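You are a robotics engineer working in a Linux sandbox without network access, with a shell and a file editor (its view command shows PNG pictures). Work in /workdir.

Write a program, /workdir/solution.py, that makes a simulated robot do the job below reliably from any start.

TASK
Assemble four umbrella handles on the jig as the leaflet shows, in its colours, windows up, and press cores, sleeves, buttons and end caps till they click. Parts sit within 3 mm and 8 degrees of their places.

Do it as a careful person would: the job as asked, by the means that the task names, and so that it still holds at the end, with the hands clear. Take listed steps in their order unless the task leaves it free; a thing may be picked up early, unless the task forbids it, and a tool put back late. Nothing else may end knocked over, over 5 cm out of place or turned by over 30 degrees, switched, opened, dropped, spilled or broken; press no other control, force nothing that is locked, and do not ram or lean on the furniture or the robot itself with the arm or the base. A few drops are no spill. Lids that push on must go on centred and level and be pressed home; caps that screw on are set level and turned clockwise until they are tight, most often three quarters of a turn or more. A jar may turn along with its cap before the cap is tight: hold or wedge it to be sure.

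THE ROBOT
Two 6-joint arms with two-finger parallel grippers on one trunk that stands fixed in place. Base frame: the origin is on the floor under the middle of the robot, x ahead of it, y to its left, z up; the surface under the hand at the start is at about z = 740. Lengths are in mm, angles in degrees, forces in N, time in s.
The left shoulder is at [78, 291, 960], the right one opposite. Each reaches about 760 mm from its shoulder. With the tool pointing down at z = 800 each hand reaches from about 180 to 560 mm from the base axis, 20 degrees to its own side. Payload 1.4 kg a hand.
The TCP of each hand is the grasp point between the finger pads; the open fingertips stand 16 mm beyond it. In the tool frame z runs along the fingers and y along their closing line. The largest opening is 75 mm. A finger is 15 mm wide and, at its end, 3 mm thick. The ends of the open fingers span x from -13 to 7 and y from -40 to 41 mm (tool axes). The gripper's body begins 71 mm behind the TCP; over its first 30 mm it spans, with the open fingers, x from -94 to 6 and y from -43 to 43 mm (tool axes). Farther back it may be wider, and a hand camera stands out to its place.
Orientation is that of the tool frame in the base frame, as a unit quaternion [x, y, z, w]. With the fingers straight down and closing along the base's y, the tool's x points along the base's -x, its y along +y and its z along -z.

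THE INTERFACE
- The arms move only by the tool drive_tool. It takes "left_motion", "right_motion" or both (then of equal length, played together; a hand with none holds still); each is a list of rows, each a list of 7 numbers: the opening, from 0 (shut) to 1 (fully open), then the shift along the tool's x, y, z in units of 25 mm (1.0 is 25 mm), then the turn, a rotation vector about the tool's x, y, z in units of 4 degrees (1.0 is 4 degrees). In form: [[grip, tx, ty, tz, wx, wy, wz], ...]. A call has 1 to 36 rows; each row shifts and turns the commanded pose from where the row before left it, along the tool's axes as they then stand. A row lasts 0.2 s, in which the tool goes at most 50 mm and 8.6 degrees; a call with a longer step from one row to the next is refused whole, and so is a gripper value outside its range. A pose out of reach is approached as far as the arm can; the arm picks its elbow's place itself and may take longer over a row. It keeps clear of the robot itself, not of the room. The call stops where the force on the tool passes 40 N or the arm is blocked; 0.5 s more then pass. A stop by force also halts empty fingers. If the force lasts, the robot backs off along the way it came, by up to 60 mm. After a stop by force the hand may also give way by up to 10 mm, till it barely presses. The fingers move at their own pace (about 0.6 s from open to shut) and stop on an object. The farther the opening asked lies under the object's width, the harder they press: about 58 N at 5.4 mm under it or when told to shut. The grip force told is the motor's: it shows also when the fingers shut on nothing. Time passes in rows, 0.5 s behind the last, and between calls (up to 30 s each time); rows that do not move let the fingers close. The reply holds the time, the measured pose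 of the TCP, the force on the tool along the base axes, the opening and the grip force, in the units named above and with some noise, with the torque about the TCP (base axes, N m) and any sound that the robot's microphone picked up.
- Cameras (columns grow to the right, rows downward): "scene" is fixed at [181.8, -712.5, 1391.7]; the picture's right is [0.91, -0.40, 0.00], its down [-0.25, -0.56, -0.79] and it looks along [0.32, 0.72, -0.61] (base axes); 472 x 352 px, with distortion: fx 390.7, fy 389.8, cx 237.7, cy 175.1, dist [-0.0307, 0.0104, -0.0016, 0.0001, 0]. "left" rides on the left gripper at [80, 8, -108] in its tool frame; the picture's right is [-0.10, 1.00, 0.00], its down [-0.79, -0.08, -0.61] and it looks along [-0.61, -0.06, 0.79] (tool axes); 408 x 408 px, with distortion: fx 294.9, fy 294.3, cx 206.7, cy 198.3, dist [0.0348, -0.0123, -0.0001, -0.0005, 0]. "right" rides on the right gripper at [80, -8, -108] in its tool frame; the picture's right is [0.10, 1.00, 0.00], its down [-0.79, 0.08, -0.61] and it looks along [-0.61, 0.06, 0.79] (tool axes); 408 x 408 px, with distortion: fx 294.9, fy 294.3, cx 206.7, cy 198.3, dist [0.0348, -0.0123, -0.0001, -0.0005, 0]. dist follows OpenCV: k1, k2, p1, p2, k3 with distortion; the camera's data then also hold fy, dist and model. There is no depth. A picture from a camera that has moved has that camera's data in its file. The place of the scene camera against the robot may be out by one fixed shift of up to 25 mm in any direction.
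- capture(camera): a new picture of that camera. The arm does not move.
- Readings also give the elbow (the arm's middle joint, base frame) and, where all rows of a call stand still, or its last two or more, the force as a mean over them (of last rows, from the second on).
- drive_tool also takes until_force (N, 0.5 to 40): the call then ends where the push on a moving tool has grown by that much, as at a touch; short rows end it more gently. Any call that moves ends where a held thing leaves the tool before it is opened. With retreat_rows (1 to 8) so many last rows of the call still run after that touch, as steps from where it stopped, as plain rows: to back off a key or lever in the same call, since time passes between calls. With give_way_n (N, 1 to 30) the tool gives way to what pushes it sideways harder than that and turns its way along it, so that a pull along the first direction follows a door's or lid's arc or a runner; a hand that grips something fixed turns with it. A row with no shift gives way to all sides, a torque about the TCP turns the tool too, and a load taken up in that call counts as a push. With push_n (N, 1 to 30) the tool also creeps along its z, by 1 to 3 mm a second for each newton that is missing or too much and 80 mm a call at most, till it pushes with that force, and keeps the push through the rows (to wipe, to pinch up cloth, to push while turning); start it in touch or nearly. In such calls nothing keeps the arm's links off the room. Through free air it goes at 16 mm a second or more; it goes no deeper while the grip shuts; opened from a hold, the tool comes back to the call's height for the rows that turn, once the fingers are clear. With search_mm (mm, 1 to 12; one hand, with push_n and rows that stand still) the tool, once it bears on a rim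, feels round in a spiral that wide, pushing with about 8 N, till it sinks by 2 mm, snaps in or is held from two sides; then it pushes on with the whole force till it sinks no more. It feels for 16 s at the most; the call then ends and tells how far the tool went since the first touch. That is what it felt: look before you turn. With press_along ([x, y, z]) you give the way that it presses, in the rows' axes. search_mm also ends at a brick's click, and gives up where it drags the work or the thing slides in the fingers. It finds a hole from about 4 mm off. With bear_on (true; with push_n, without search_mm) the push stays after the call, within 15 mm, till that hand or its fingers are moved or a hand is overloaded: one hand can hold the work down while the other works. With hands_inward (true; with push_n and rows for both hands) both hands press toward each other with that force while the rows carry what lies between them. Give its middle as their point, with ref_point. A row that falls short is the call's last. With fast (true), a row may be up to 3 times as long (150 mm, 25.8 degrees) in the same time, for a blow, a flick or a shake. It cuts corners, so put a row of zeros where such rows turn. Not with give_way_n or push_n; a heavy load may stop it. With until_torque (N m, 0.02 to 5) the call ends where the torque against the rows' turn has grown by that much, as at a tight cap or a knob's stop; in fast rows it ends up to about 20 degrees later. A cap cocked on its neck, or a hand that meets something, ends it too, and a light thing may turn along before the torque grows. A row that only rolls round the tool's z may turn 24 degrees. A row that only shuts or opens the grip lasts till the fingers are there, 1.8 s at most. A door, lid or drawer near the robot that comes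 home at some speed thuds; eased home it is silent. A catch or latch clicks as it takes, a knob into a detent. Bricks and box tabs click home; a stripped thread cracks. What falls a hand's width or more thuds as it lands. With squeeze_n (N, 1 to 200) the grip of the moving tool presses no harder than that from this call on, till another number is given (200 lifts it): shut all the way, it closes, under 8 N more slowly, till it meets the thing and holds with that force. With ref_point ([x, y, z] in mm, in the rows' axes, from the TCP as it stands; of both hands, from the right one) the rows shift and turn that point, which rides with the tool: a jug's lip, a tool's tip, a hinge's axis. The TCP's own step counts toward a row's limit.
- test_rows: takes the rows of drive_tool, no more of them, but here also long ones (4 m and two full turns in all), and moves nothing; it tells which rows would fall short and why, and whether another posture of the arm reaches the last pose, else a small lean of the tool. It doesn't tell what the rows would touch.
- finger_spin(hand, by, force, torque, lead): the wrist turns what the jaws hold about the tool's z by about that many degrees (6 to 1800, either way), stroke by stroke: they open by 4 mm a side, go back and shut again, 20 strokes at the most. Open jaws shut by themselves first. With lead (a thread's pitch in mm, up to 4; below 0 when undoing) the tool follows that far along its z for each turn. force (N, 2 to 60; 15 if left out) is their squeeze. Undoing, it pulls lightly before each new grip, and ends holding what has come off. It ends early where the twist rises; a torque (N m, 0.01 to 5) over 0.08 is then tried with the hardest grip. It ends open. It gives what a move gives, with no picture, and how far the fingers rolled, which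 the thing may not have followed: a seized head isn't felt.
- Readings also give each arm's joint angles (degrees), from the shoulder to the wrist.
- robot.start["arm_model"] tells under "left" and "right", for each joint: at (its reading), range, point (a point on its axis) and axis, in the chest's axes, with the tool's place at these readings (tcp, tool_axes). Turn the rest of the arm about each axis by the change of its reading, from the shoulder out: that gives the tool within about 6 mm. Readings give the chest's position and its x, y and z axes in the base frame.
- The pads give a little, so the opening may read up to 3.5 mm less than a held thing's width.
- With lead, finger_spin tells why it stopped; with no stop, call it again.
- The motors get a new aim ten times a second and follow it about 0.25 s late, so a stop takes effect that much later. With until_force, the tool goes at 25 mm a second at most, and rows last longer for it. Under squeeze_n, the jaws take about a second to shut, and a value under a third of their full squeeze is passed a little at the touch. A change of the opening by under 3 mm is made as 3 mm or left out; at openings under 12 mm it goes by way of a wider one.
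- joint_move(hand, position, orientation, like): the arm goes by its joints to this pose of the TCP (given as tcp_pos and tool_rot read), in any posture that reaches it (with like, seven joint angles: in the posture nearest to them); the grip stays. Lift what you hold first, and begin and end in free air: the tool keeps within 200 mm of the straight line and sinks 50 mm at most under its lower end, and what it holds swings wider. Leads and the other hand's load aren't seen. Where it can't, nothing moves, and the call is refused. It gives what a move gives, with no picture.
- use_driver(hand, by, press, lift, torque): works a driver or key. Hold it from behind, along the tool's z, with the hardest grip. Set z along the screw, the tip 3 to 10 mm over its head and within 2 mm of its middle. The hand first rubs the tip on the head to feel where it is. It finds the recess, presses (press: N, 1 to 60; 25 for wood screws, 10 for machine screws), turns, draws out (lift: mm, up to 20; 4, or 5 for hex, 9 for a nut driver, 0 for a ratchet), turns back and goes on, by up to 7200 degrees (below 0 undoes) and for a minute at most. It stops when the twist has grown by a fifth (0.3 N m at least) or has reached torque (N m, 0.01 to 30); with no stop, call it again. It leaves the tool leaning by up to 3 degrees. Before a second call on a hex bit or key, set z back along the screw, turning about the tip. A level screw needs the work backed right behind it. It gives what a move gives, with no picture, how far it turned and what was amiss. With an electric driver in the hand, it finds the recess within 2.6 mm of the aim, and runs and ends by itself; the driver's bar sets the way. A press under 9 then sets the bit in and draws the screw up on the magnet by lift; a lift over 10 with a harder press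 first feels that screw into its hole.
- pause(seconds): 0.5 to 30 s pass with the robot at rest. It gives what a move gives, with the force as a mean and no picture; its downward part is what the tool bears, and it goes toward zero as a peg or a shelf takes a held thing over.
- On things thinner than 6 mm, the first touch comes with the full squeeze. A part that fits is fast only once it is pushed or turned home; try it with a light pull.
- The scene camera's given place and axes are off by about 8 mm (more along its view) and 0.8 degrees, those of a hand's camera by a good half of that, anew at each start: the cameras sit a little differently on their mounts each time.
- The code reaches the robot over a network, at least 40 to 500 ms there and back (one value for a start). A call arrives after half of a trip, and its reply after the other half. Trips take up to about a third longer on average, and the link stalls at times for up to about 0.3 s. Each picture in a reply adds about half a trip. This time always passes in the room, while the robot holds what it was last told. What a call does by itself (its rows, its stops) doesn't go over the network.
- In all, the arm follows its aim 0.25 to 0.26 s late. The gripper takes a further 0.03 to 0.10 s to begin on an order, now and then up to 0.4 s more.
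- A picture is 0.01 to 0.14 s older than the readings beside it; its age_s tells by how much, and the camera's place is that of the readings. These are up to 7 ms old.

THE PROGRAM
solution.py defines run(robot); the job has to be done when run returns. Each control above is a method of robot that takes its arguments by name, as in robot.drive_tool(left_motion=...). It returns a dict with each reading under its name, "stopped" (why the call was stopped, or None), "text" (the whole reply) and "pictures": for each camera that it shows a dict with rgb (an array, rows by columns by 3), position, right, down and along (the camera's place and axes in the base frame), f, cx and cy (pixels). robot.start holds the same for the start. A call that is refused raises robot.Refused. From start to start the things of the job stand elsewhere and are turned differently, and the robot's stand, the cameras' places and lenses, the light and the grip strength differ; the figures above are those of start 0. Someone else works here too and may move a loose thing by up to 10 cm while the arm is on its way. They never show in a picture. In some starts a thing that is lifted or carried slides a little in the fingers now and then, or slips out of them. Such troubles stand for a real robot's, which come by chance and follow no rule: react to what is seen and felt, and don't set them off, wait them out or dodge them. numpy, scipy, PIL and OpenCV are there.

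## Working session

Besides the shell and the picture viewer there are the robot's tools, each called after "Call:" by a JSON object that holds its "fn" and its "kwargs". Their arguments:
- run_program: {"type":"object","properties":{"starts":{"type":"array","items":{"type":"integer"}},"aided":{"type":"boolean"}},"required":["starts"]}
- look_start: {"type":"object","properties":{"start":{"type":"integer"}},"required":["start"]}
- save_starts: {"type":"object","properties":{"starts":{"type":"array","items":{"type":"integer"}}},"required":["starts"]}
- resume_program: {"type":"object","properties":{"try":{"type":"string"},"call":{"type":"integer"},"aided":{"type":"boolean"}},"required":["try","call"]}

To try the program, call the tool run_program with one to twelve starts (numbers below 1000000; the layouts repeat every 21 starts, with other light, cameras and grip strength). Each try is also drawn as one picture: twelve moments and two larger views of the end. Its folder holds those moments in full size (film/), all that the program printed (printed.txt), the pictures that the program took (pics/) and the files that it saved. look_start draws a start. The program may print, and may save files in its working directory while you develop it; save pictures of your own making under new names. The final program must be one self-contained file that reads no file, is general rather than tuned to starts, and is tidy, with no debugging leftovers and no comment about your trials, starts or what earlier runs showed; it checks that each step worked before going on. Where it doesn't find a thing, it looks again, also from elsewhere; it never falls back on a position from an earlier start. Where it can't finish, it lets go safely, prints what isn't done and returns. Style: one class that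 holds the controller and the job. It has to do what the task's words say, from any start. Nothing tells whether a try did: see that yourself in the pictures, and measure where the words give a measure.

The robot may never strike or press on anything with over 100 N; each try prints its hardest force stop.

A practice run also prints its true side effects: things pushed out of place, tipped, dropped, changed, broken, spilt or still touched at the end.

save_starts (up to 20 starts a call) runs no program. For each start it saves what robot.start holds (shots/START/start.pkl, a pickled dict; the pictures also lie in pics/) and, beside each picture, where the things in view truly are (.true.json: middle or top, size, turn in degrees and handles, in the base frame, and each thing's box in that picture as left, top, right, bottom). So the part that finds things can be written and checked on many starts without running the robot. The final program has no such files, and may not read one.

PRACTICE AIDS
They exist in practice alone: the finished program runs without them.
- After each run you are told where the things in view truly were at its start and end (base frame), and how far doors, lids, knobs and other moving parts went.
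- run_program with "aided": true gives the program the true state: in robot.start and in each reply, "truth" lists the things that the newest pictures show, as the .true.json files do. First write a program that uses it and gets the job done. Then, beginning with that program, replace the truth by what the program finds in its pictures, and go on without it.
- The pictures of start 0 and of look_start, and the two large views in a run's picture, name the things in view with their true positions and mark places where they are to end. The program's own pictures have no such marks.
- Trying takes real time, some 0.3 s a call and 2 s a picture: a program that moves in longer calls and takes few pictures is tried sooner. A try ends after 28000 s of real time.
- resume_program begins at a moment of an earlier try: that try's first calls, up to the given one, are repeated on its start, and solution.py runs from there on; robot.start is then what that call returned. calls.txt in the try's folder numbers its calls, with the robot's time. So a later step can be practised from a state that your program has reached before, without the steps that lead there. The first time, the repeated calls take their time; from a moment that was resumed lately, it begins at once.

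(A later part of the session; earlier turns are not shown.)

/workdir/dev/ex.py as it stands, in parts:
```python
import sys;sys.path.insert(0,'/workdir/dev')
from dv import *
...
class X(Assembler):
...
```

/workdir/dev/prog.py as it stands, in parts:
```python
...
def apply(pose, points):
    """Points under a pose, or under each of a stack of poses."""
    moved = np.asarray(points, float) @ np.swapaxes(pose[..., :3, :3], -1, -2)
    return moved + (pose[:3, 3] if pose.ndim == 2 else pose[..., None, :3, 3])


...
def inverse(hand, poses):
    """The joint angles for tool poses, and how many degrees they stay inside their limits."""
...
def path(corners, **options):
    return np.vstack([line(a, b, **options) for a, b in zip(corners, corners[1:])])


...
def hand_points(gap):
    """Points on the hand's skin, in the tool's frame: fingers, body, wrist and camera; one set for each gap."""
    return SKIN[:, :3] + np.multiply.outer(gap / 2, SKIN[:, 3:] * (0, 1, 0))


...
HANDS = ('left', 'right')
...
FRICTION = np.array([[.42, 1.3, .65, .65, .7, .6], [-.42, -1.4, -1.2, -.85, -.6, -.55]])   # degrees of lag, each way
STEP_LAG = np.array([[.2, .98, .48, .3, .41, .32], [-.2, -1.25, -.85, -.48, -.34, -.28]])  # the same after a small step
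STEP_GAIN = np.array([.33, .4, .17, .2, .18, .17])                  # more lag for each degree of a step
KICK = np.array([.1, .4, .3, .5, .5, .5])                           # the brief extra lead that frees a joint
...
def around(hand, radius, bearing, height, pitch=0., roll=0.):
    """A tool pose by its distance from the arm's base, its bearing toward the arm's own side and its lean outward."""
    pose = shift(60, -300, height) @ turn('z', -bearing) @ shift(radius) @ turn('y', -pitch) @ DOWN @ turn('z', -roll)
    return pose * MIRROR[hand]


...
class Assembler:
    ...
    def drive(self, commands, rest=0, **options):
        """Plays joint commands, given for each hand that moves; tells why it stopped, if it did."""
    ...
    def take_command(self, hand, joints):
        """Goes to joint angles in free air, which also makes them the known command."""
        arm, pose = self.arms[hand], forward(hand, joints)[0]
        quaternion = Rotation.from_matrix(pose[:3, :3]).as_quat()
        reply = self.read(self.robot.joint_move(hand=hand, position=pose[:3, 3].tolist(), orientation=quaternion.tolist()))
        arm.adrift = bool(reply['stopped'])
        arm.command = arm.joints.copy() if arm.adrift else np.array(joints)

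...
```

```bash
cd /workdir && cat > solution.py <<'E'
import sys;sys.path.insert(0,'/workdir/dev')
from ex import *
def run(robot):
    s=X(robot); rng=np.random.default_rng(1); log=[]; MID=FRICTION.mean(0); HALF=FRICTION[0]-MID
    def do(tag,C,rest=0):
        before={h:(a.command.copy(),a.joints.copy()) for h,a in s.arms.items()}
        stop=s.drive({h:[(c,1.) for c in C[h]] for h in HANDS},rest)
        for h,a in s.arms.items(): log.append(dict(tag=tag,h=h,P=P,c0=before[h][0],q0=before[h][1],C=np.array(C[h]),q=a.joints.copy(),stop=stop,t=s.robot.t))
    for h in HANDS: s.take_command(h,inverse(h,around(h,290,0,960))[0])
    for P,pose in enumerate([(430,-12,860,30,20),(470,-12,850,10,-30),(300,10,850,0,50),(500,-10,870,35,15)]):
        G={h:inverse(h,around(h,*pose))[0] for h in HANDS}
        do('go',{h:[inverse(h,around(h,pose[0]-30,pose[1],930,*pose[3:]))[0],G[h]] for h in HANDS},1)
        for k in range(12):
            amp=[[1.8,-1.6,1.4,-1.2,1.05,-.9,.75,-.6,.45,-.3,0],np.repeat([1.7,-1.4,1.15,-.95,.75,-.55,.3,0],2),[1.5,-1.1,.8,-.5,0]][k%3]
            C={}
            for h in HANDS: c=G[h]+rng.uniform(-1,1,6); C[h]=[c+MID+a*HALF*np.array([1,1,-1,1,1,1]) for a in amp]
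            do('dither%d'%(k%3),C)
        for k in range(14):
            C={}
            for h,a in s.arms.items():
                w=np.where(rng.uniform(-2,2,6)+G[h]-a.joints>0,1,-1); d=w*rng.uniform(.1,1.8,6); c=a.joints+MID+w*HALF
                C[h]=[c*.85+.15*a.command]+[c+d*(i+1)/4 for i in range(4)]
            do('ramp',C,1)
            if k in(3,9): do('wait',{h:[a.command] for h,a in s.arms.items()},12)
        for k in range(18):
            C={}
            for h,a in s.arms.items():
                w=np.where(rng.uniform(-2,2,6)+G[h]-a.joints>0,1,-1)*(rng.uniform(0,1,6)<.8); d=w*rng.uniform(.1,.9,6)
                c=a.joints+d+np.where(w==0,np.clip(a.command-a.joints,*(.9*STEP_LAG[::-1])),np.where(w>0,*STEP_LAG)+STEP_GAIN*d)
                C[h]=[c+w*KICK,c]
            do('step',C)
    pickle.dump(log,open('fric.pkl','wb'))
E
python - <<'E'
import sys;sys.path.insert(0,'dev')
from dv import *
for pose in [(430,-12,860,30,20),(470,-12,850,10,-30),(300,10,850,0,50),(500,-10,870,35,15)]:
    P=around('left',*pose); print(inverse('left',P),P[:3,3],apply(P,hand_points(75)).min(0),apply(P,hand_points(75)).max(0))
E
timeout 100 python dev/mock.py 0; tail -3 tmp/mock/out.txt
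```

```text
(array([ 14.25,  22.6 , 108.27,  19.15,  91.13, -18.05]), np.float64(59.72839191375792)) [480.6 210.6 860. ] [317.38 125.04 836.34] [ 540.08  308.6  1054.61]
(array([ 9.37, 48.45, 64.86, 56.7 , 89.54, 27.41]), np.float64(27.29766310827192)) [519.73 202.28 850.  ] [381.9  141.89 829.81] [ 610.24  285.99 1037.15]
(array([ -4.14,  19.35, 112.5 ,  48.15,  90.  , -44.14]), np.float64(35.85416945264054)) [355.44 352.09 850.  ] [249.08 255.61 834.  ] [ 457.02  448.6  1025.  ]
(array([ 11.48,  32.54,  92.44,  20.02,  90.85, -13.78]), np.float64(56.4440090488722)) [552.4  213.18 870.  ] [381.29 132.63 847.48] [ 601.95  299.92 1062.42]
mock time 568.7999999999947 MB 89
```

Call:
{"fn": "run_program", "kwargs": {"starts": [14,5,2,0,7,9,12], "aided": true}}

```text
start 14: the program ran to its end; ended at 361 s after 190 calls; force stops 0; side effects: none; picture: runs/023_start14/film.png
truly, at the start (base frame, mm): beige catch middle [501.0, -457.0, 753.0], turned -132.0 degrees; beige catch middle [274.0, -188.0, 753.0], turned 144.0 degrees; beige catch middle [587.0, -23.0, 753.0], turned 151.0 degrees; beige catch middle [395.0, -16.0, 753.0], turned 77.0 degrees; sprung core middle [367.0, -150.0, 767.0], turned 176.0 degrees; sprung core middle [362.0, -212.0, 767.0], turned 176.0 degrees; sprung core middle [357.0, -274.0, 767.0], turned 176.0 degrees; sprung core middle [352.0, -336.0, 767.0], turned 176.0 degrees; black grip sleeve middle [362.0, 336.0, 770.0], turned 176.0 degrees; blue grip sleeve middle [371.0, 459.0, 770.0], turned 176.0 degrees; pink grip sleeve middle [367.0, 397.0, 770.0], turned 176.0 degrees; teal grip sleeve middle [358.0, 274.0, 770.0], turned 176.0 degrees; red button middle [526.0, -234.0, 746.0], turned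 94.0 degrees; white button middle [279.0, -372.0, 744.0], turned -108.0 degrees; black button middle [559.0, -261.0, 744.0], turned -175.0 degrees; yellow button middle [380.0, -94.0, 744.0], turned 138.0 degrees
truly, at the end (base frame, mm): beige catch middle [501.0, -457.0, 753.0], turned -132.0 degrees; beige catch middle [274.0, -188.0, 753.0], turned 144.0 degrees; beige catch middle [587.0, -23.0, 753.0], turned 151.0 degrees; beige catch middle [395.0, -16.0, 753.0], turned 77.0 degrees; sprung core middle [367.0, -150.0, 767.0], turned 176.0 degrees; sprung core middle [362.0, -212.0, 767.0], turned 176.0 degrees; sprung core middle [357.0, -274.0, 767.0], turned 176.0 degrees; sprung core middle [352.0, -336.0, 767.0], turned 176.0 degrees; black grip sleeve middle [362.0, 336.0, 770.0], turned 176.0 degrees; blue grip sleeve middle [371.0, 459.0, 770.0], turned 176.0 degrees; pink grip sleeve middle [367.0, 397.0, 770.0], turned 176.0 degrees; teal grip sleeve middle [358.0, 274.0, 770.0], turned 176.0 degrees; red button middle [526.0, -234.0, 746.0], turned 94.0 degrees; white button middle [279.0, -372.0, 744.0], turned -108.0 degrees; black button middle [559.0, -261.0, 744.0], turned -175.0 degrees; yellow button middle [380.0, -94.0, 744.0], turned 138.0 degrees

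start 5: the program ran to its end; ended at 350 s after 190 calls; force stops 0; side effects: none; picture: runs/023_start5/film.png
truly, at the start (base frame, mm): beige catch middle [516.0, -522.0, 753.0], turned 135.0 degrees; beige catch middle [381.0, 54.0, 753.0], turned -46.0 degrees; beige catch middle [278.0, -174.0, 753.0], turned -102.0 degrees; beige catch middle [283.0, -345.0, 753.0], turned -145.0 degrees; sprung core middle [359.0, -197.0, 767.0], turned 180.0 degrees; sprung core middle [359.0, -259.0, 767.0], turned -180.0 degrees; sprung core middle [359.0, -321.0, 767.0], turned 180.0 degrees; sprung core middle [359.0, -383.0, 767.0], turned 180.0 degrees; black grip sleeve middle [346.0, 309.0, 770.0], turned 175.0 degrees; blue grip sleeve middle [356.0, 433.0, 770.0], turned 175.0 degrees; pink grip sleeve middle [351.0, 371.0, 770.0], turned 175.0 degrees; teal grip sleeve middle [341.0, 248.0, 770.0], turned 175.0 degrees; red button middle [477.0, -400.0, 754.0], turned -56.0 degrees; white button middle [320.0, -132.0, 744.0], turned -139.0 degrees; black button middle [256.0, -261.0, 744.0], turned -48.0 degrees; yellow button middle [566.0, -299.0, 744.0], turned -36.0 degrees
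truly, at the end (base frame, mm): beige catch middle [516.0, -522.0, 753.0], turned 135.0 degrees; beige catch middle [381.0, 54.0, 753.0], turned -46.0 degrees; beige catch middle [278.0, -174.0, 753.0], turned -102.0 degrees; beige catch middle [283.0, -345.0, 753.0], turned -145.0 degrees; sprung core middle [359.0, -197.0, 767.0], turned 180.0 degrees; sprung core middle [359.0, -259.0, 767.0], turned -180.0 degrees; sprung core middle [359.0, -321.0, 767.0], turned 180.0 degrees; sprung core middle [359.0, -383.0, 767.0], turned 180.0 degrees; black grip sleeve middle [346.0, 309.0, 770.0], turned 175.0 degrees; blue grip sleeve middle [356.0, 433.0, 770.0], turned 175.0 degrees; pink grip sleeve middle [351.0, 371.0, 770.0], turned 175.0 degrees; teal grip sleeve middle [341.0, 248.0, 770.0], turned 175.0 degrees; red button middle [477.0, -400.0, 754.0], turned -56.0 degrees; white button middle [320.0, -132.0, 744.0], turned -139.0 degrees; black button middle [256.0, -261.0, 744.0], turned -48.0 degrees; yellow button middle [566.0, -299.0, 744.0], turned -36.0 degrees

start 2: the program ran to its end; ended at 398 s after 190 calls; force stops 0; side effects: none; picture: runs/023_start2/film.png
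truly, at the start (base frame, mm): beige catch middle [322.0, 145.0, 753.0], turned 174.0 degrees; beige catch middle [459.0, 314.0, 753.0], turned -30.0 degrees; beige catch middle [357.0, -399.0, 753.0], turned -108.0 degrees; beige catch middle [276.0, -138.0, 753.0], turned 50.0 degrees; sprung core middle [359.0, -97.0, 767.0], turned 180.0 degrees; sprung core middle [359.0, -159.0, 767.0], turned -180.0 degrees; sprung core middle [359.0, -221.0, 767.0], turned 180.0 degrees; sprung core middle [359.0, -283.0, 767.0], turned 180.0 degrees; black grip sleeve middle [356.0, 423.0, 770.0], turned -173.0 degrees; blue grip sleeve middle [340.0, 546.0, 770.0], turned -173.0 degrees; pink grip sleeve middle [348.0, 484.0, 770.0], turned -173.0 degrees; teal grip sleeve middle [364.0, 362.0, 770.0], turned -173.0 degrees; red button middle [455.0, -147.0, 748.0], turned -66.0 degrees; white button middle [425.0, -346.0, 744.0], turned 71.0 degrees; black button middle [310.0, -46.0, 744.0], turned -22.0 degrees; yellow button middle [275.0, -289.0, 744.0], turned 82.0 degrees
truly, at the end (base frame, mm): beige catch middle [322.0, 145.0, 753.0], turned 174.0 degrees; beige catch middle [459.0, 314.0, 753.0], turned -30.0 degrees; beige catch middle [357.0, -399.0, 753.0], turned -108.0 degrees; beige catch middle [276.0, -138.0, 753.0], turned 50.0 degrees; sprung core middle [359.0, -97.0, 767.0], turned 180.0 degrees; sprung core middle [359.0, -159.0, 767.0], turned -180.0 degrees; sprung core middle [359.0, -221.0, 767.0], turned 180.0 degrees; sprung core middle [359.0, -283.0, 767.0], turned 180.0 degrees; black grip sleeve middle [356.0, 423.0, 770.0], turned -173.0 degrees; blue grip sleeve middle [340.0, 546.0, 770.0], turned -173.0 degrees; pink grip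 sleeve middle [348.0, 484.0, 770.0], turned -173.0 degrees; teal grip sleeve middle [364.0, 362.0, 770.0], turned -173.0 degrees; black button middle [310.0, -46.0, 744.0], turned -22.0 degrees; yellow button middle [275.0, -289.0, 744.0], turned 82.0 degrees; end cap middle [576.0, 391.0, 770.0], turned -132.0 degrees; end cap middle [545.0, 511.0, 770.0], turned -132.0 degrees

start 0: the program ran to its end; ended at 343 s after 190 calls; force stops 0; side effects: none; picture: runs/023_start0/film.png
truly, at the start (base frame, mm): beige catch middle [616.0, 19.0, 753.0], turned 52.0 degrees; beige catch middle [355.0, -44.0, 753.0], turned -135.0 degrees; beige catch middle [635.0, -330.0, 753.0], turned -26.0 degrees; beige catch middle [497.0, 8.0, 761.0], turned 150.0 degrees; sprung core middle [351.0, -144.0, 767.0], turned 177.0 degrees; sprung core middle [348.0, -206.0, 767.0], turned 177.0 degrees; sprung core middle [345.0, -268.0, 767.0], turned 177.0 degrees; sprung core middle [341.0, -330.0, 767.0], turned 177.0 degrees; black grip sleeve middle [336.0, 396.0, 770.0], turned 167.0 degrees; blue grip sleeve middle [363.0, 517.0, 770.0], turned 167.0 degrees; pink grip sleeve middle [349.0, 456.0, 770.0], turned 167.0 degrees; teal grip sleeve middle [322.0, 335.0, 770.0], turned 167.0 degrees; red button middle [415.0, -322.0, 744.0], turned -58.0 degrees; white button middle [357.0, -4.0, 744.0], turned 171.0 degrees; black button middle [412.0, -166.0, 744.0], turned 124.0 degrees; yellow button middle [431.0, 58.0, 744.0], turned -56.0 degrees
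truly, at the end (base frame, mm): beige catch middle [616.0, 19.0, 753.0], turned 52.0 degrees; beige catch middle [355.0, -44.0, 753.0], turned -135.0 degrees; beige catch middle [635.0, -330.0, 753.0], turned -26.0 degrees; beige catch middle [497.0, 8.0, 761.0], turned 150.0 degrees; sprung core middle [351.0, -144.0, 767.0], turned 177.0 degrees; sprung core middle [348.0, -206.0, 767.0], turned 177.0 degrees; sprung core middle [345.0, -268.0, 767.0], turned 177.0 degrees; sprung core middle [341.0, -330.0, 767.0], turned 177.0 degrees; black grip sleeve middle [336.0, 396.0, 770.0], turned 167.0 degrees; blue grip sleeve middle [363.0, 517.0, 770.0], turned 167.0 degrees; pink grip sleeve middle [349.0, 456.0, 770.0], turned 167.0 degrees; teal grip sleeve middle [322.0, 335.0, 770.0], turned 167.0 degrees; red button middle [415.0, -322.0, 744.0], turned -58.0 degrees; white button middle [357.0, -4.0, 744.0], turned 171.0 degrees; black button middle [412.0, -166.0, 744.0], turned 124.0 degrees; yellow button middle [431.0, 58.0, 744.0], turned -56.0 degrees

start 7: the program ran to its end; ended at 398 s after 190 calls; force stops 0; side effects: none; picture: runs/023_start7/film.png
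truly, at the start (base frame, mm): beige catch middle [387.0, -348.0, 753.0], turned 155.0 degrees; beige catch middle [302.0, 120.0, 753.0], turned 41.0 degrees; beige catch middle [293.0, 19.0, 753.0], turned -105.0 degrees; beige catch middle [357.0, 32.0, 753.0], turned 63.0 degrees; sprung core middle [270.0, -94.0, 767.0], turned -173.0 degrees; sprung core middle [277.0, -155.0, 767.0], turned -173.0 degrees; sprung core middle [284.0, -217.0, 767.0], turned -173.0 degrees; sprung core middle [291.0, -278.0, 767.0], turned -173.0 degrees; black grip sleeve middle [302.0, 446.0, 770.0], turned -168.0 degrees; blue grip sleeve middle [275.0, 567.0, 770.0], turned -168.0 degrees; pink grip sleeve middle [288.0, 506.0, 770.0], turned -168.0 degrees; teal grip sleeve middle [315.0, 385.0, 770.0], turned -168.0 degrees; red button middle [488.0, -181.0, 762.0], turned 140.0 degrees; white button middle [321.0, -100.0, 744.0], turned -33.0 degrees; black button middle [313.0, 201.0, 744.0], turned 4.0 degrees; yellow button middle [406.0, -320.0, 744.0], turned 167.0 degrees
truly, at the end (base frame, mm): beige catch middle [387.0, -348.0, 753.0], turned 155.0 degrees; beige catch middle [302.0, 120.0, 753.0], turned 41.0 degrees; beige catch middle [293.0, 19.0, 753.0], turned -105.0 degrees; beige catch middle [357.0, 32.0, 753.0], turned 63.0 degrees; sprung core middle [270.0, -94.0, 767.0], turned -173.0 degrees; sprung core middle [277.0, -155.0, 767.0], turned -173.0 degrees; sprung core middle [284.0, -217.0, 767.0], turned -173.0 degrees; sprung core middle [291.0, -278.0, 767.0], turned -173.0 degrees; black grip sleeve middle [302.0, 446.0, 770.0], turned -168.0 degrees; blue grip sleeve middle [275.0, 567.0, 770.0], turned -168.0 degrees; pink grip sleeve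 middle [288.0, 506.0, 770.0], turned -168.0 degrees; teal grip sleeve middle [315.0, 385.0, 770.0], turned -168.0 degrees; red button middle [488.0, -181.0, 762.0], turned 140.0 degrees; white button middle [321.0, -100.0, 744.0], turned -33.0 degrees; black button middle [313.0, 201.0, 744.0], turned 4.0 degrees; yellow button middle [406.0, -320.0, 744.0], turned 167.0 degrees

start 9: the program ran to its end; ended at 373 s after 190 calls; force stops 0; side effects: none; picture: runs/023_start9/film.png
truly, at the start (base frame, mm): beige catch middle [601.0, -188.0, 753.0], turned -85.0 degrees; beige catch middle [339.0, 101.0, 753.0], turned -40.0 degrees; beige catch middle [271.0, 140.0, 753.0], turned -96.0 degrees; beige catch middle [480.0, -258.0, 751.0], turned 93.0 degrees; sprung core middle [260.0, -118.0, 767.0], turned -176.0 degrees; sprung core middle [264.0, -180.0, 767.0], turned -176.0 degrees; sprung core middle [269.0, -242.0, 767.0], turned -176.0 degrees; sprung core middle [273.0, -304.0, 767.0], turned -176.0 degrees; black grip sleeve middle [309.0, 277.0, 770.0], turned -176.0 degrees; blue grip sleeve middle [301.0, 401.0, 770.0], turned -176.0 degrees; pink grip sleeve middle [305.0, 339.0, 770.0], turned -176.0 degrees; teal grip sleeve middle [313.0, 215.0, 770.0], turned -176.0 degrees; red button middle [468.0, -412.0, 744.0], turned -46.0 degrees; white button middle [354.0, -323.0, 748.0], turned 31.0 degrees; black button middle [278.0, -412.0, 744.0], turned 3.0 degrees; yellow button middle [401.0, -402.0, 744.0], turned 170.0 degrees
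truly, at the end (base frame, mm): beige catch middle [601.0, -188.0, 753.0], turned -85.0 degrees; beige catch middle [339.0, 101.0, 753.0], turned -40.0 degrees; beige catch middle [271.0, 140.0, 753.0], turned -96.0 degrees; beige catch middle [480.0, -258.0, 751.0], turned 93.0 degrees; sprung core middle [260.0, -118.0, 767.0], turned -176.0 degrees; sprung core middle [264.0, -180.0, 767.0], turned -176.0 degrees; sprung core middle [269.0, -242.0, 767.0], turned -176.0 degrees; sprung core middle [273.0, -304.0, 767.0], turned -176.0 degrees; black grip sleeve middle [309.0, 277.0, 770.0], turned -176.0 degrees; blue grip sleeve middle [301.0, 401.0, 770.0], turned -176.0 degrees; pink grip sleeve middle [305.0, 339.0, 770.0], turned -176.0 degrees; teal grip sleeve middle [313.0, 215.0, 770.0], turned -176.0 degrees; red button middle [468.0, -412.0, 744.0], turned -46.0 degrees; white button middle [354.0, -323.0, 748.0], turned 31.0 degrees; black button middle [278.0, -412.0, 744.0], turned 3.0 degrees; yellow button middle [401.0, -402.0, 744.0], turned 170.0 degrees

start 12: the program ran to its end; ended at 349 s after 190 calls; force stops 0; side effects: none; picture: runs/023_start12/film.png
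truly, at the start (base frame, mm): beige catch middle [575.0, -197.0, 753.0], turned 142.0 degrees; beige catch middle [366.0, -456.0, 753.0], turned 2.0 degrees; beige catch middle [589.0, -323.0, 753.0], turned -167.0 degrees; beige catch middle [574.0, -435.0, 753.0], turned 30.0 degrees; sprung core middle [337.0, -95.0, 767.0], turned -173.0 degrees; sprung core middle [344.0, -157.0, 767.0], turned -173.0 degrees; sprung core middle [352.0, -218.0, 767.0], turned -173.0 degrees; sprung core middle [359.0, -280.0, 767.0], turned -173.0 degrees; black grip sleeve middle [343.0, 300.0, 770.0], turned 175.0 degrees; blue grip sleeve middle [353.0, 423.0, 770.0], turned 175.0 degrees; pink grip sleeve middle [348.0, 361.0, 770.0], turned 175.0 degrees; teal grip sleeve middle [337.0, 238.0, 770.0], turned 175.0 degrees; red button middle [299.0, -426.0, 744.0], turned 81.0 degrees; white button middle [251.0, -173.0, 744.0], turned 39.0 degrees; black button middle [487.0, -34.0, 752.0], turned 4.0 degrees; yellow button middle [261.0, -232.0, 744.0], turned -96.0 degrees
truly, at the end (base frame, mm): beige catch middle [575.0, -197.0, 753.0], turned 142.0 degrees; beige catch middle [366.0, -456.0, 753.0], turned 2.0 degrees; beige catch middle [589.0, -323.0, 753.0], turned -167.0 degrees; beige catch middle [574.0, -435.0, 753.0], turned 30.0 degrees; sprung core middle [337.0, -95.0, 767.0], turned -173.0 degrees; sprung core middle [344.0, -157.0, 767.0], turned -173.0 degrees; sprung core middle [352.0, -218.0, 767.0], turned -173.0 degrees; sprung core middle [359.0, -280.0, 767.0], turned -173.0 degrees; black grip sleeve middle [343.0, 300.0, 770.0], turned 175.0 degrees; blue grip sleeve middle [353.0, 423.0, 770.0], turned 175.0 degrees; pink grip sleeve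 middle [348.0, 361.0, 770.0], turned 175.0 degrees; teal grip sleeve middle [337.0, 238.0, 770.0], turned 175.0 degrees; red button middle [299.0, -426.0, 744.0], turned 81.0 degrees; white button middle [251.0, -173.0, 744.0], turned 39.0 degrees; black button middle [487.0, -34.0, 752.0], turned 4.0 degrees; yellow button middle [261.0, -232.0, 744.0], turned -96.0 degrees
```

```bash
cd /workdir; ls; ls runs | tail -30; wc -l src/*.py; cat solution.py
```

```text
build.py
dev
pics
runs
shots
solution.py
src
src_ctx4
src_ctx5
src_ctx6
start0
tmp
tr.py
up.py
020_start1
020_start10
020_start11
020_start13
020_start14
020_start3
020_start5
020_start6
020_start8
021_start10
021_start13
021_start16
021_start18
021_start2
021_start4
021_start5
021_start6
022_start0
022_start13
022_start14
022_start2
022_start3
022_start5
023_start0
023_start12
023_start14
023_start2
023_start5
023_start7
023_start9
  119 src/a_geom.py
  356 src/b_vision.py
  210 src/c_models.py
  286 src/d_job.py
  142 src/e_move.py
  185 src/f_find.py
  109 src/g_plan.py
  247 src/h_handle.py
  105 src/i_job.py
 1759 total
import sys;sys.path.insert(0,'/workdir/dev')
from ex import *
def run(robot):
    s=X(robot); rng=np.random.default_rng(1); log=[]; MID=FRICTION.mean(0); HALF=FRICTION[0]-MID
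    def do(tag,C,rest=0):
        before={h:(a.command.copy(),a.joints.copy()) for h,a in s.arms.items()}
        stop=s.drive({h:[(c,1.) for c in C[h]] for h in HANDS},rest)
        for h,a in s.arms.items(): log.append(dict(tag=tag,h=h,P=P,c0=before[h][0],q0=before[h][1],C=np.array(C[h]),q=a.joints.copy(),stop=stop,t=s.robot.t))
    for h in HANDS: s.take_command(h,inverse(h,around(h,290,0,960))[0])
    for P,pose in enumerate([(430,-12,860,30,20),(470,-12,850,10,-30),(300,10,850,0,50),(500,-10,870,35,15)]):
        G={h:inverse(h,around(h,*pose))[0] for h in HANDS}
        do('go',{h:[inverse(h,around(h,pose[0]-30,pose[1],930,*pose[3:]))[0],G[h]] for h in HANDS},1)
        for k in range(12):
            amp=[[1.8,-1.6,1.4,-1.2,1.05,-.9,.75,-.6,.45,-.3,0],np.repeat([1.7,-1.4,1.15,-.95,.75,-.55,.3,0],2),[1.5,-1.1,.8,-.5,0]][k%3]
            C={}
            for h in HANDS: c=G[h]+rng.uniform(-1,1,6); C[h]=[c+MID+a*HALF*np.array([1,1,-1,1,1,1]) for a in amp]
            do('dither%d'%(k%3),C)
        for k in range(14):
            C={}
            for h,a in s.arms.items():
                w=np.where(rng.uniform(-2,2,6)+G[h]-a.joints>0,1,-1); d=w*rng.uniform(.1,1.8,6); c=a.joints+MID+w*HALF
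                C[h]=[c*.85+.15*a.command]+[c+d*(i+1)/4 for i in range(4)]
            do('ramp',C,1)
            if k in(3,9): do('wait',{h:[a.command] for h,a in s.arms.items()},12)
        for k in range(18):
            C={}
            for h,a in s.arms.items():
                w=np.where(rng.uniform(-2,2,6)+G[h]-a.joints>0,1,-1)*(rng.uniform(0,1,6)<.8); d=w*rng.uniform(.1,.9,6)
                c=a.joints+d+np.where(w==0,np.clip(a.command-a.joints,*(.9*STEP_LAG[::-1])),np.where(w>0,*STEP_LAG)+STEP_GAIN*d)
                C[h]=[c+w*KICK,c]
            do('step',C)
    pickle.dump(log,open('fric.pkl','wb'))
```

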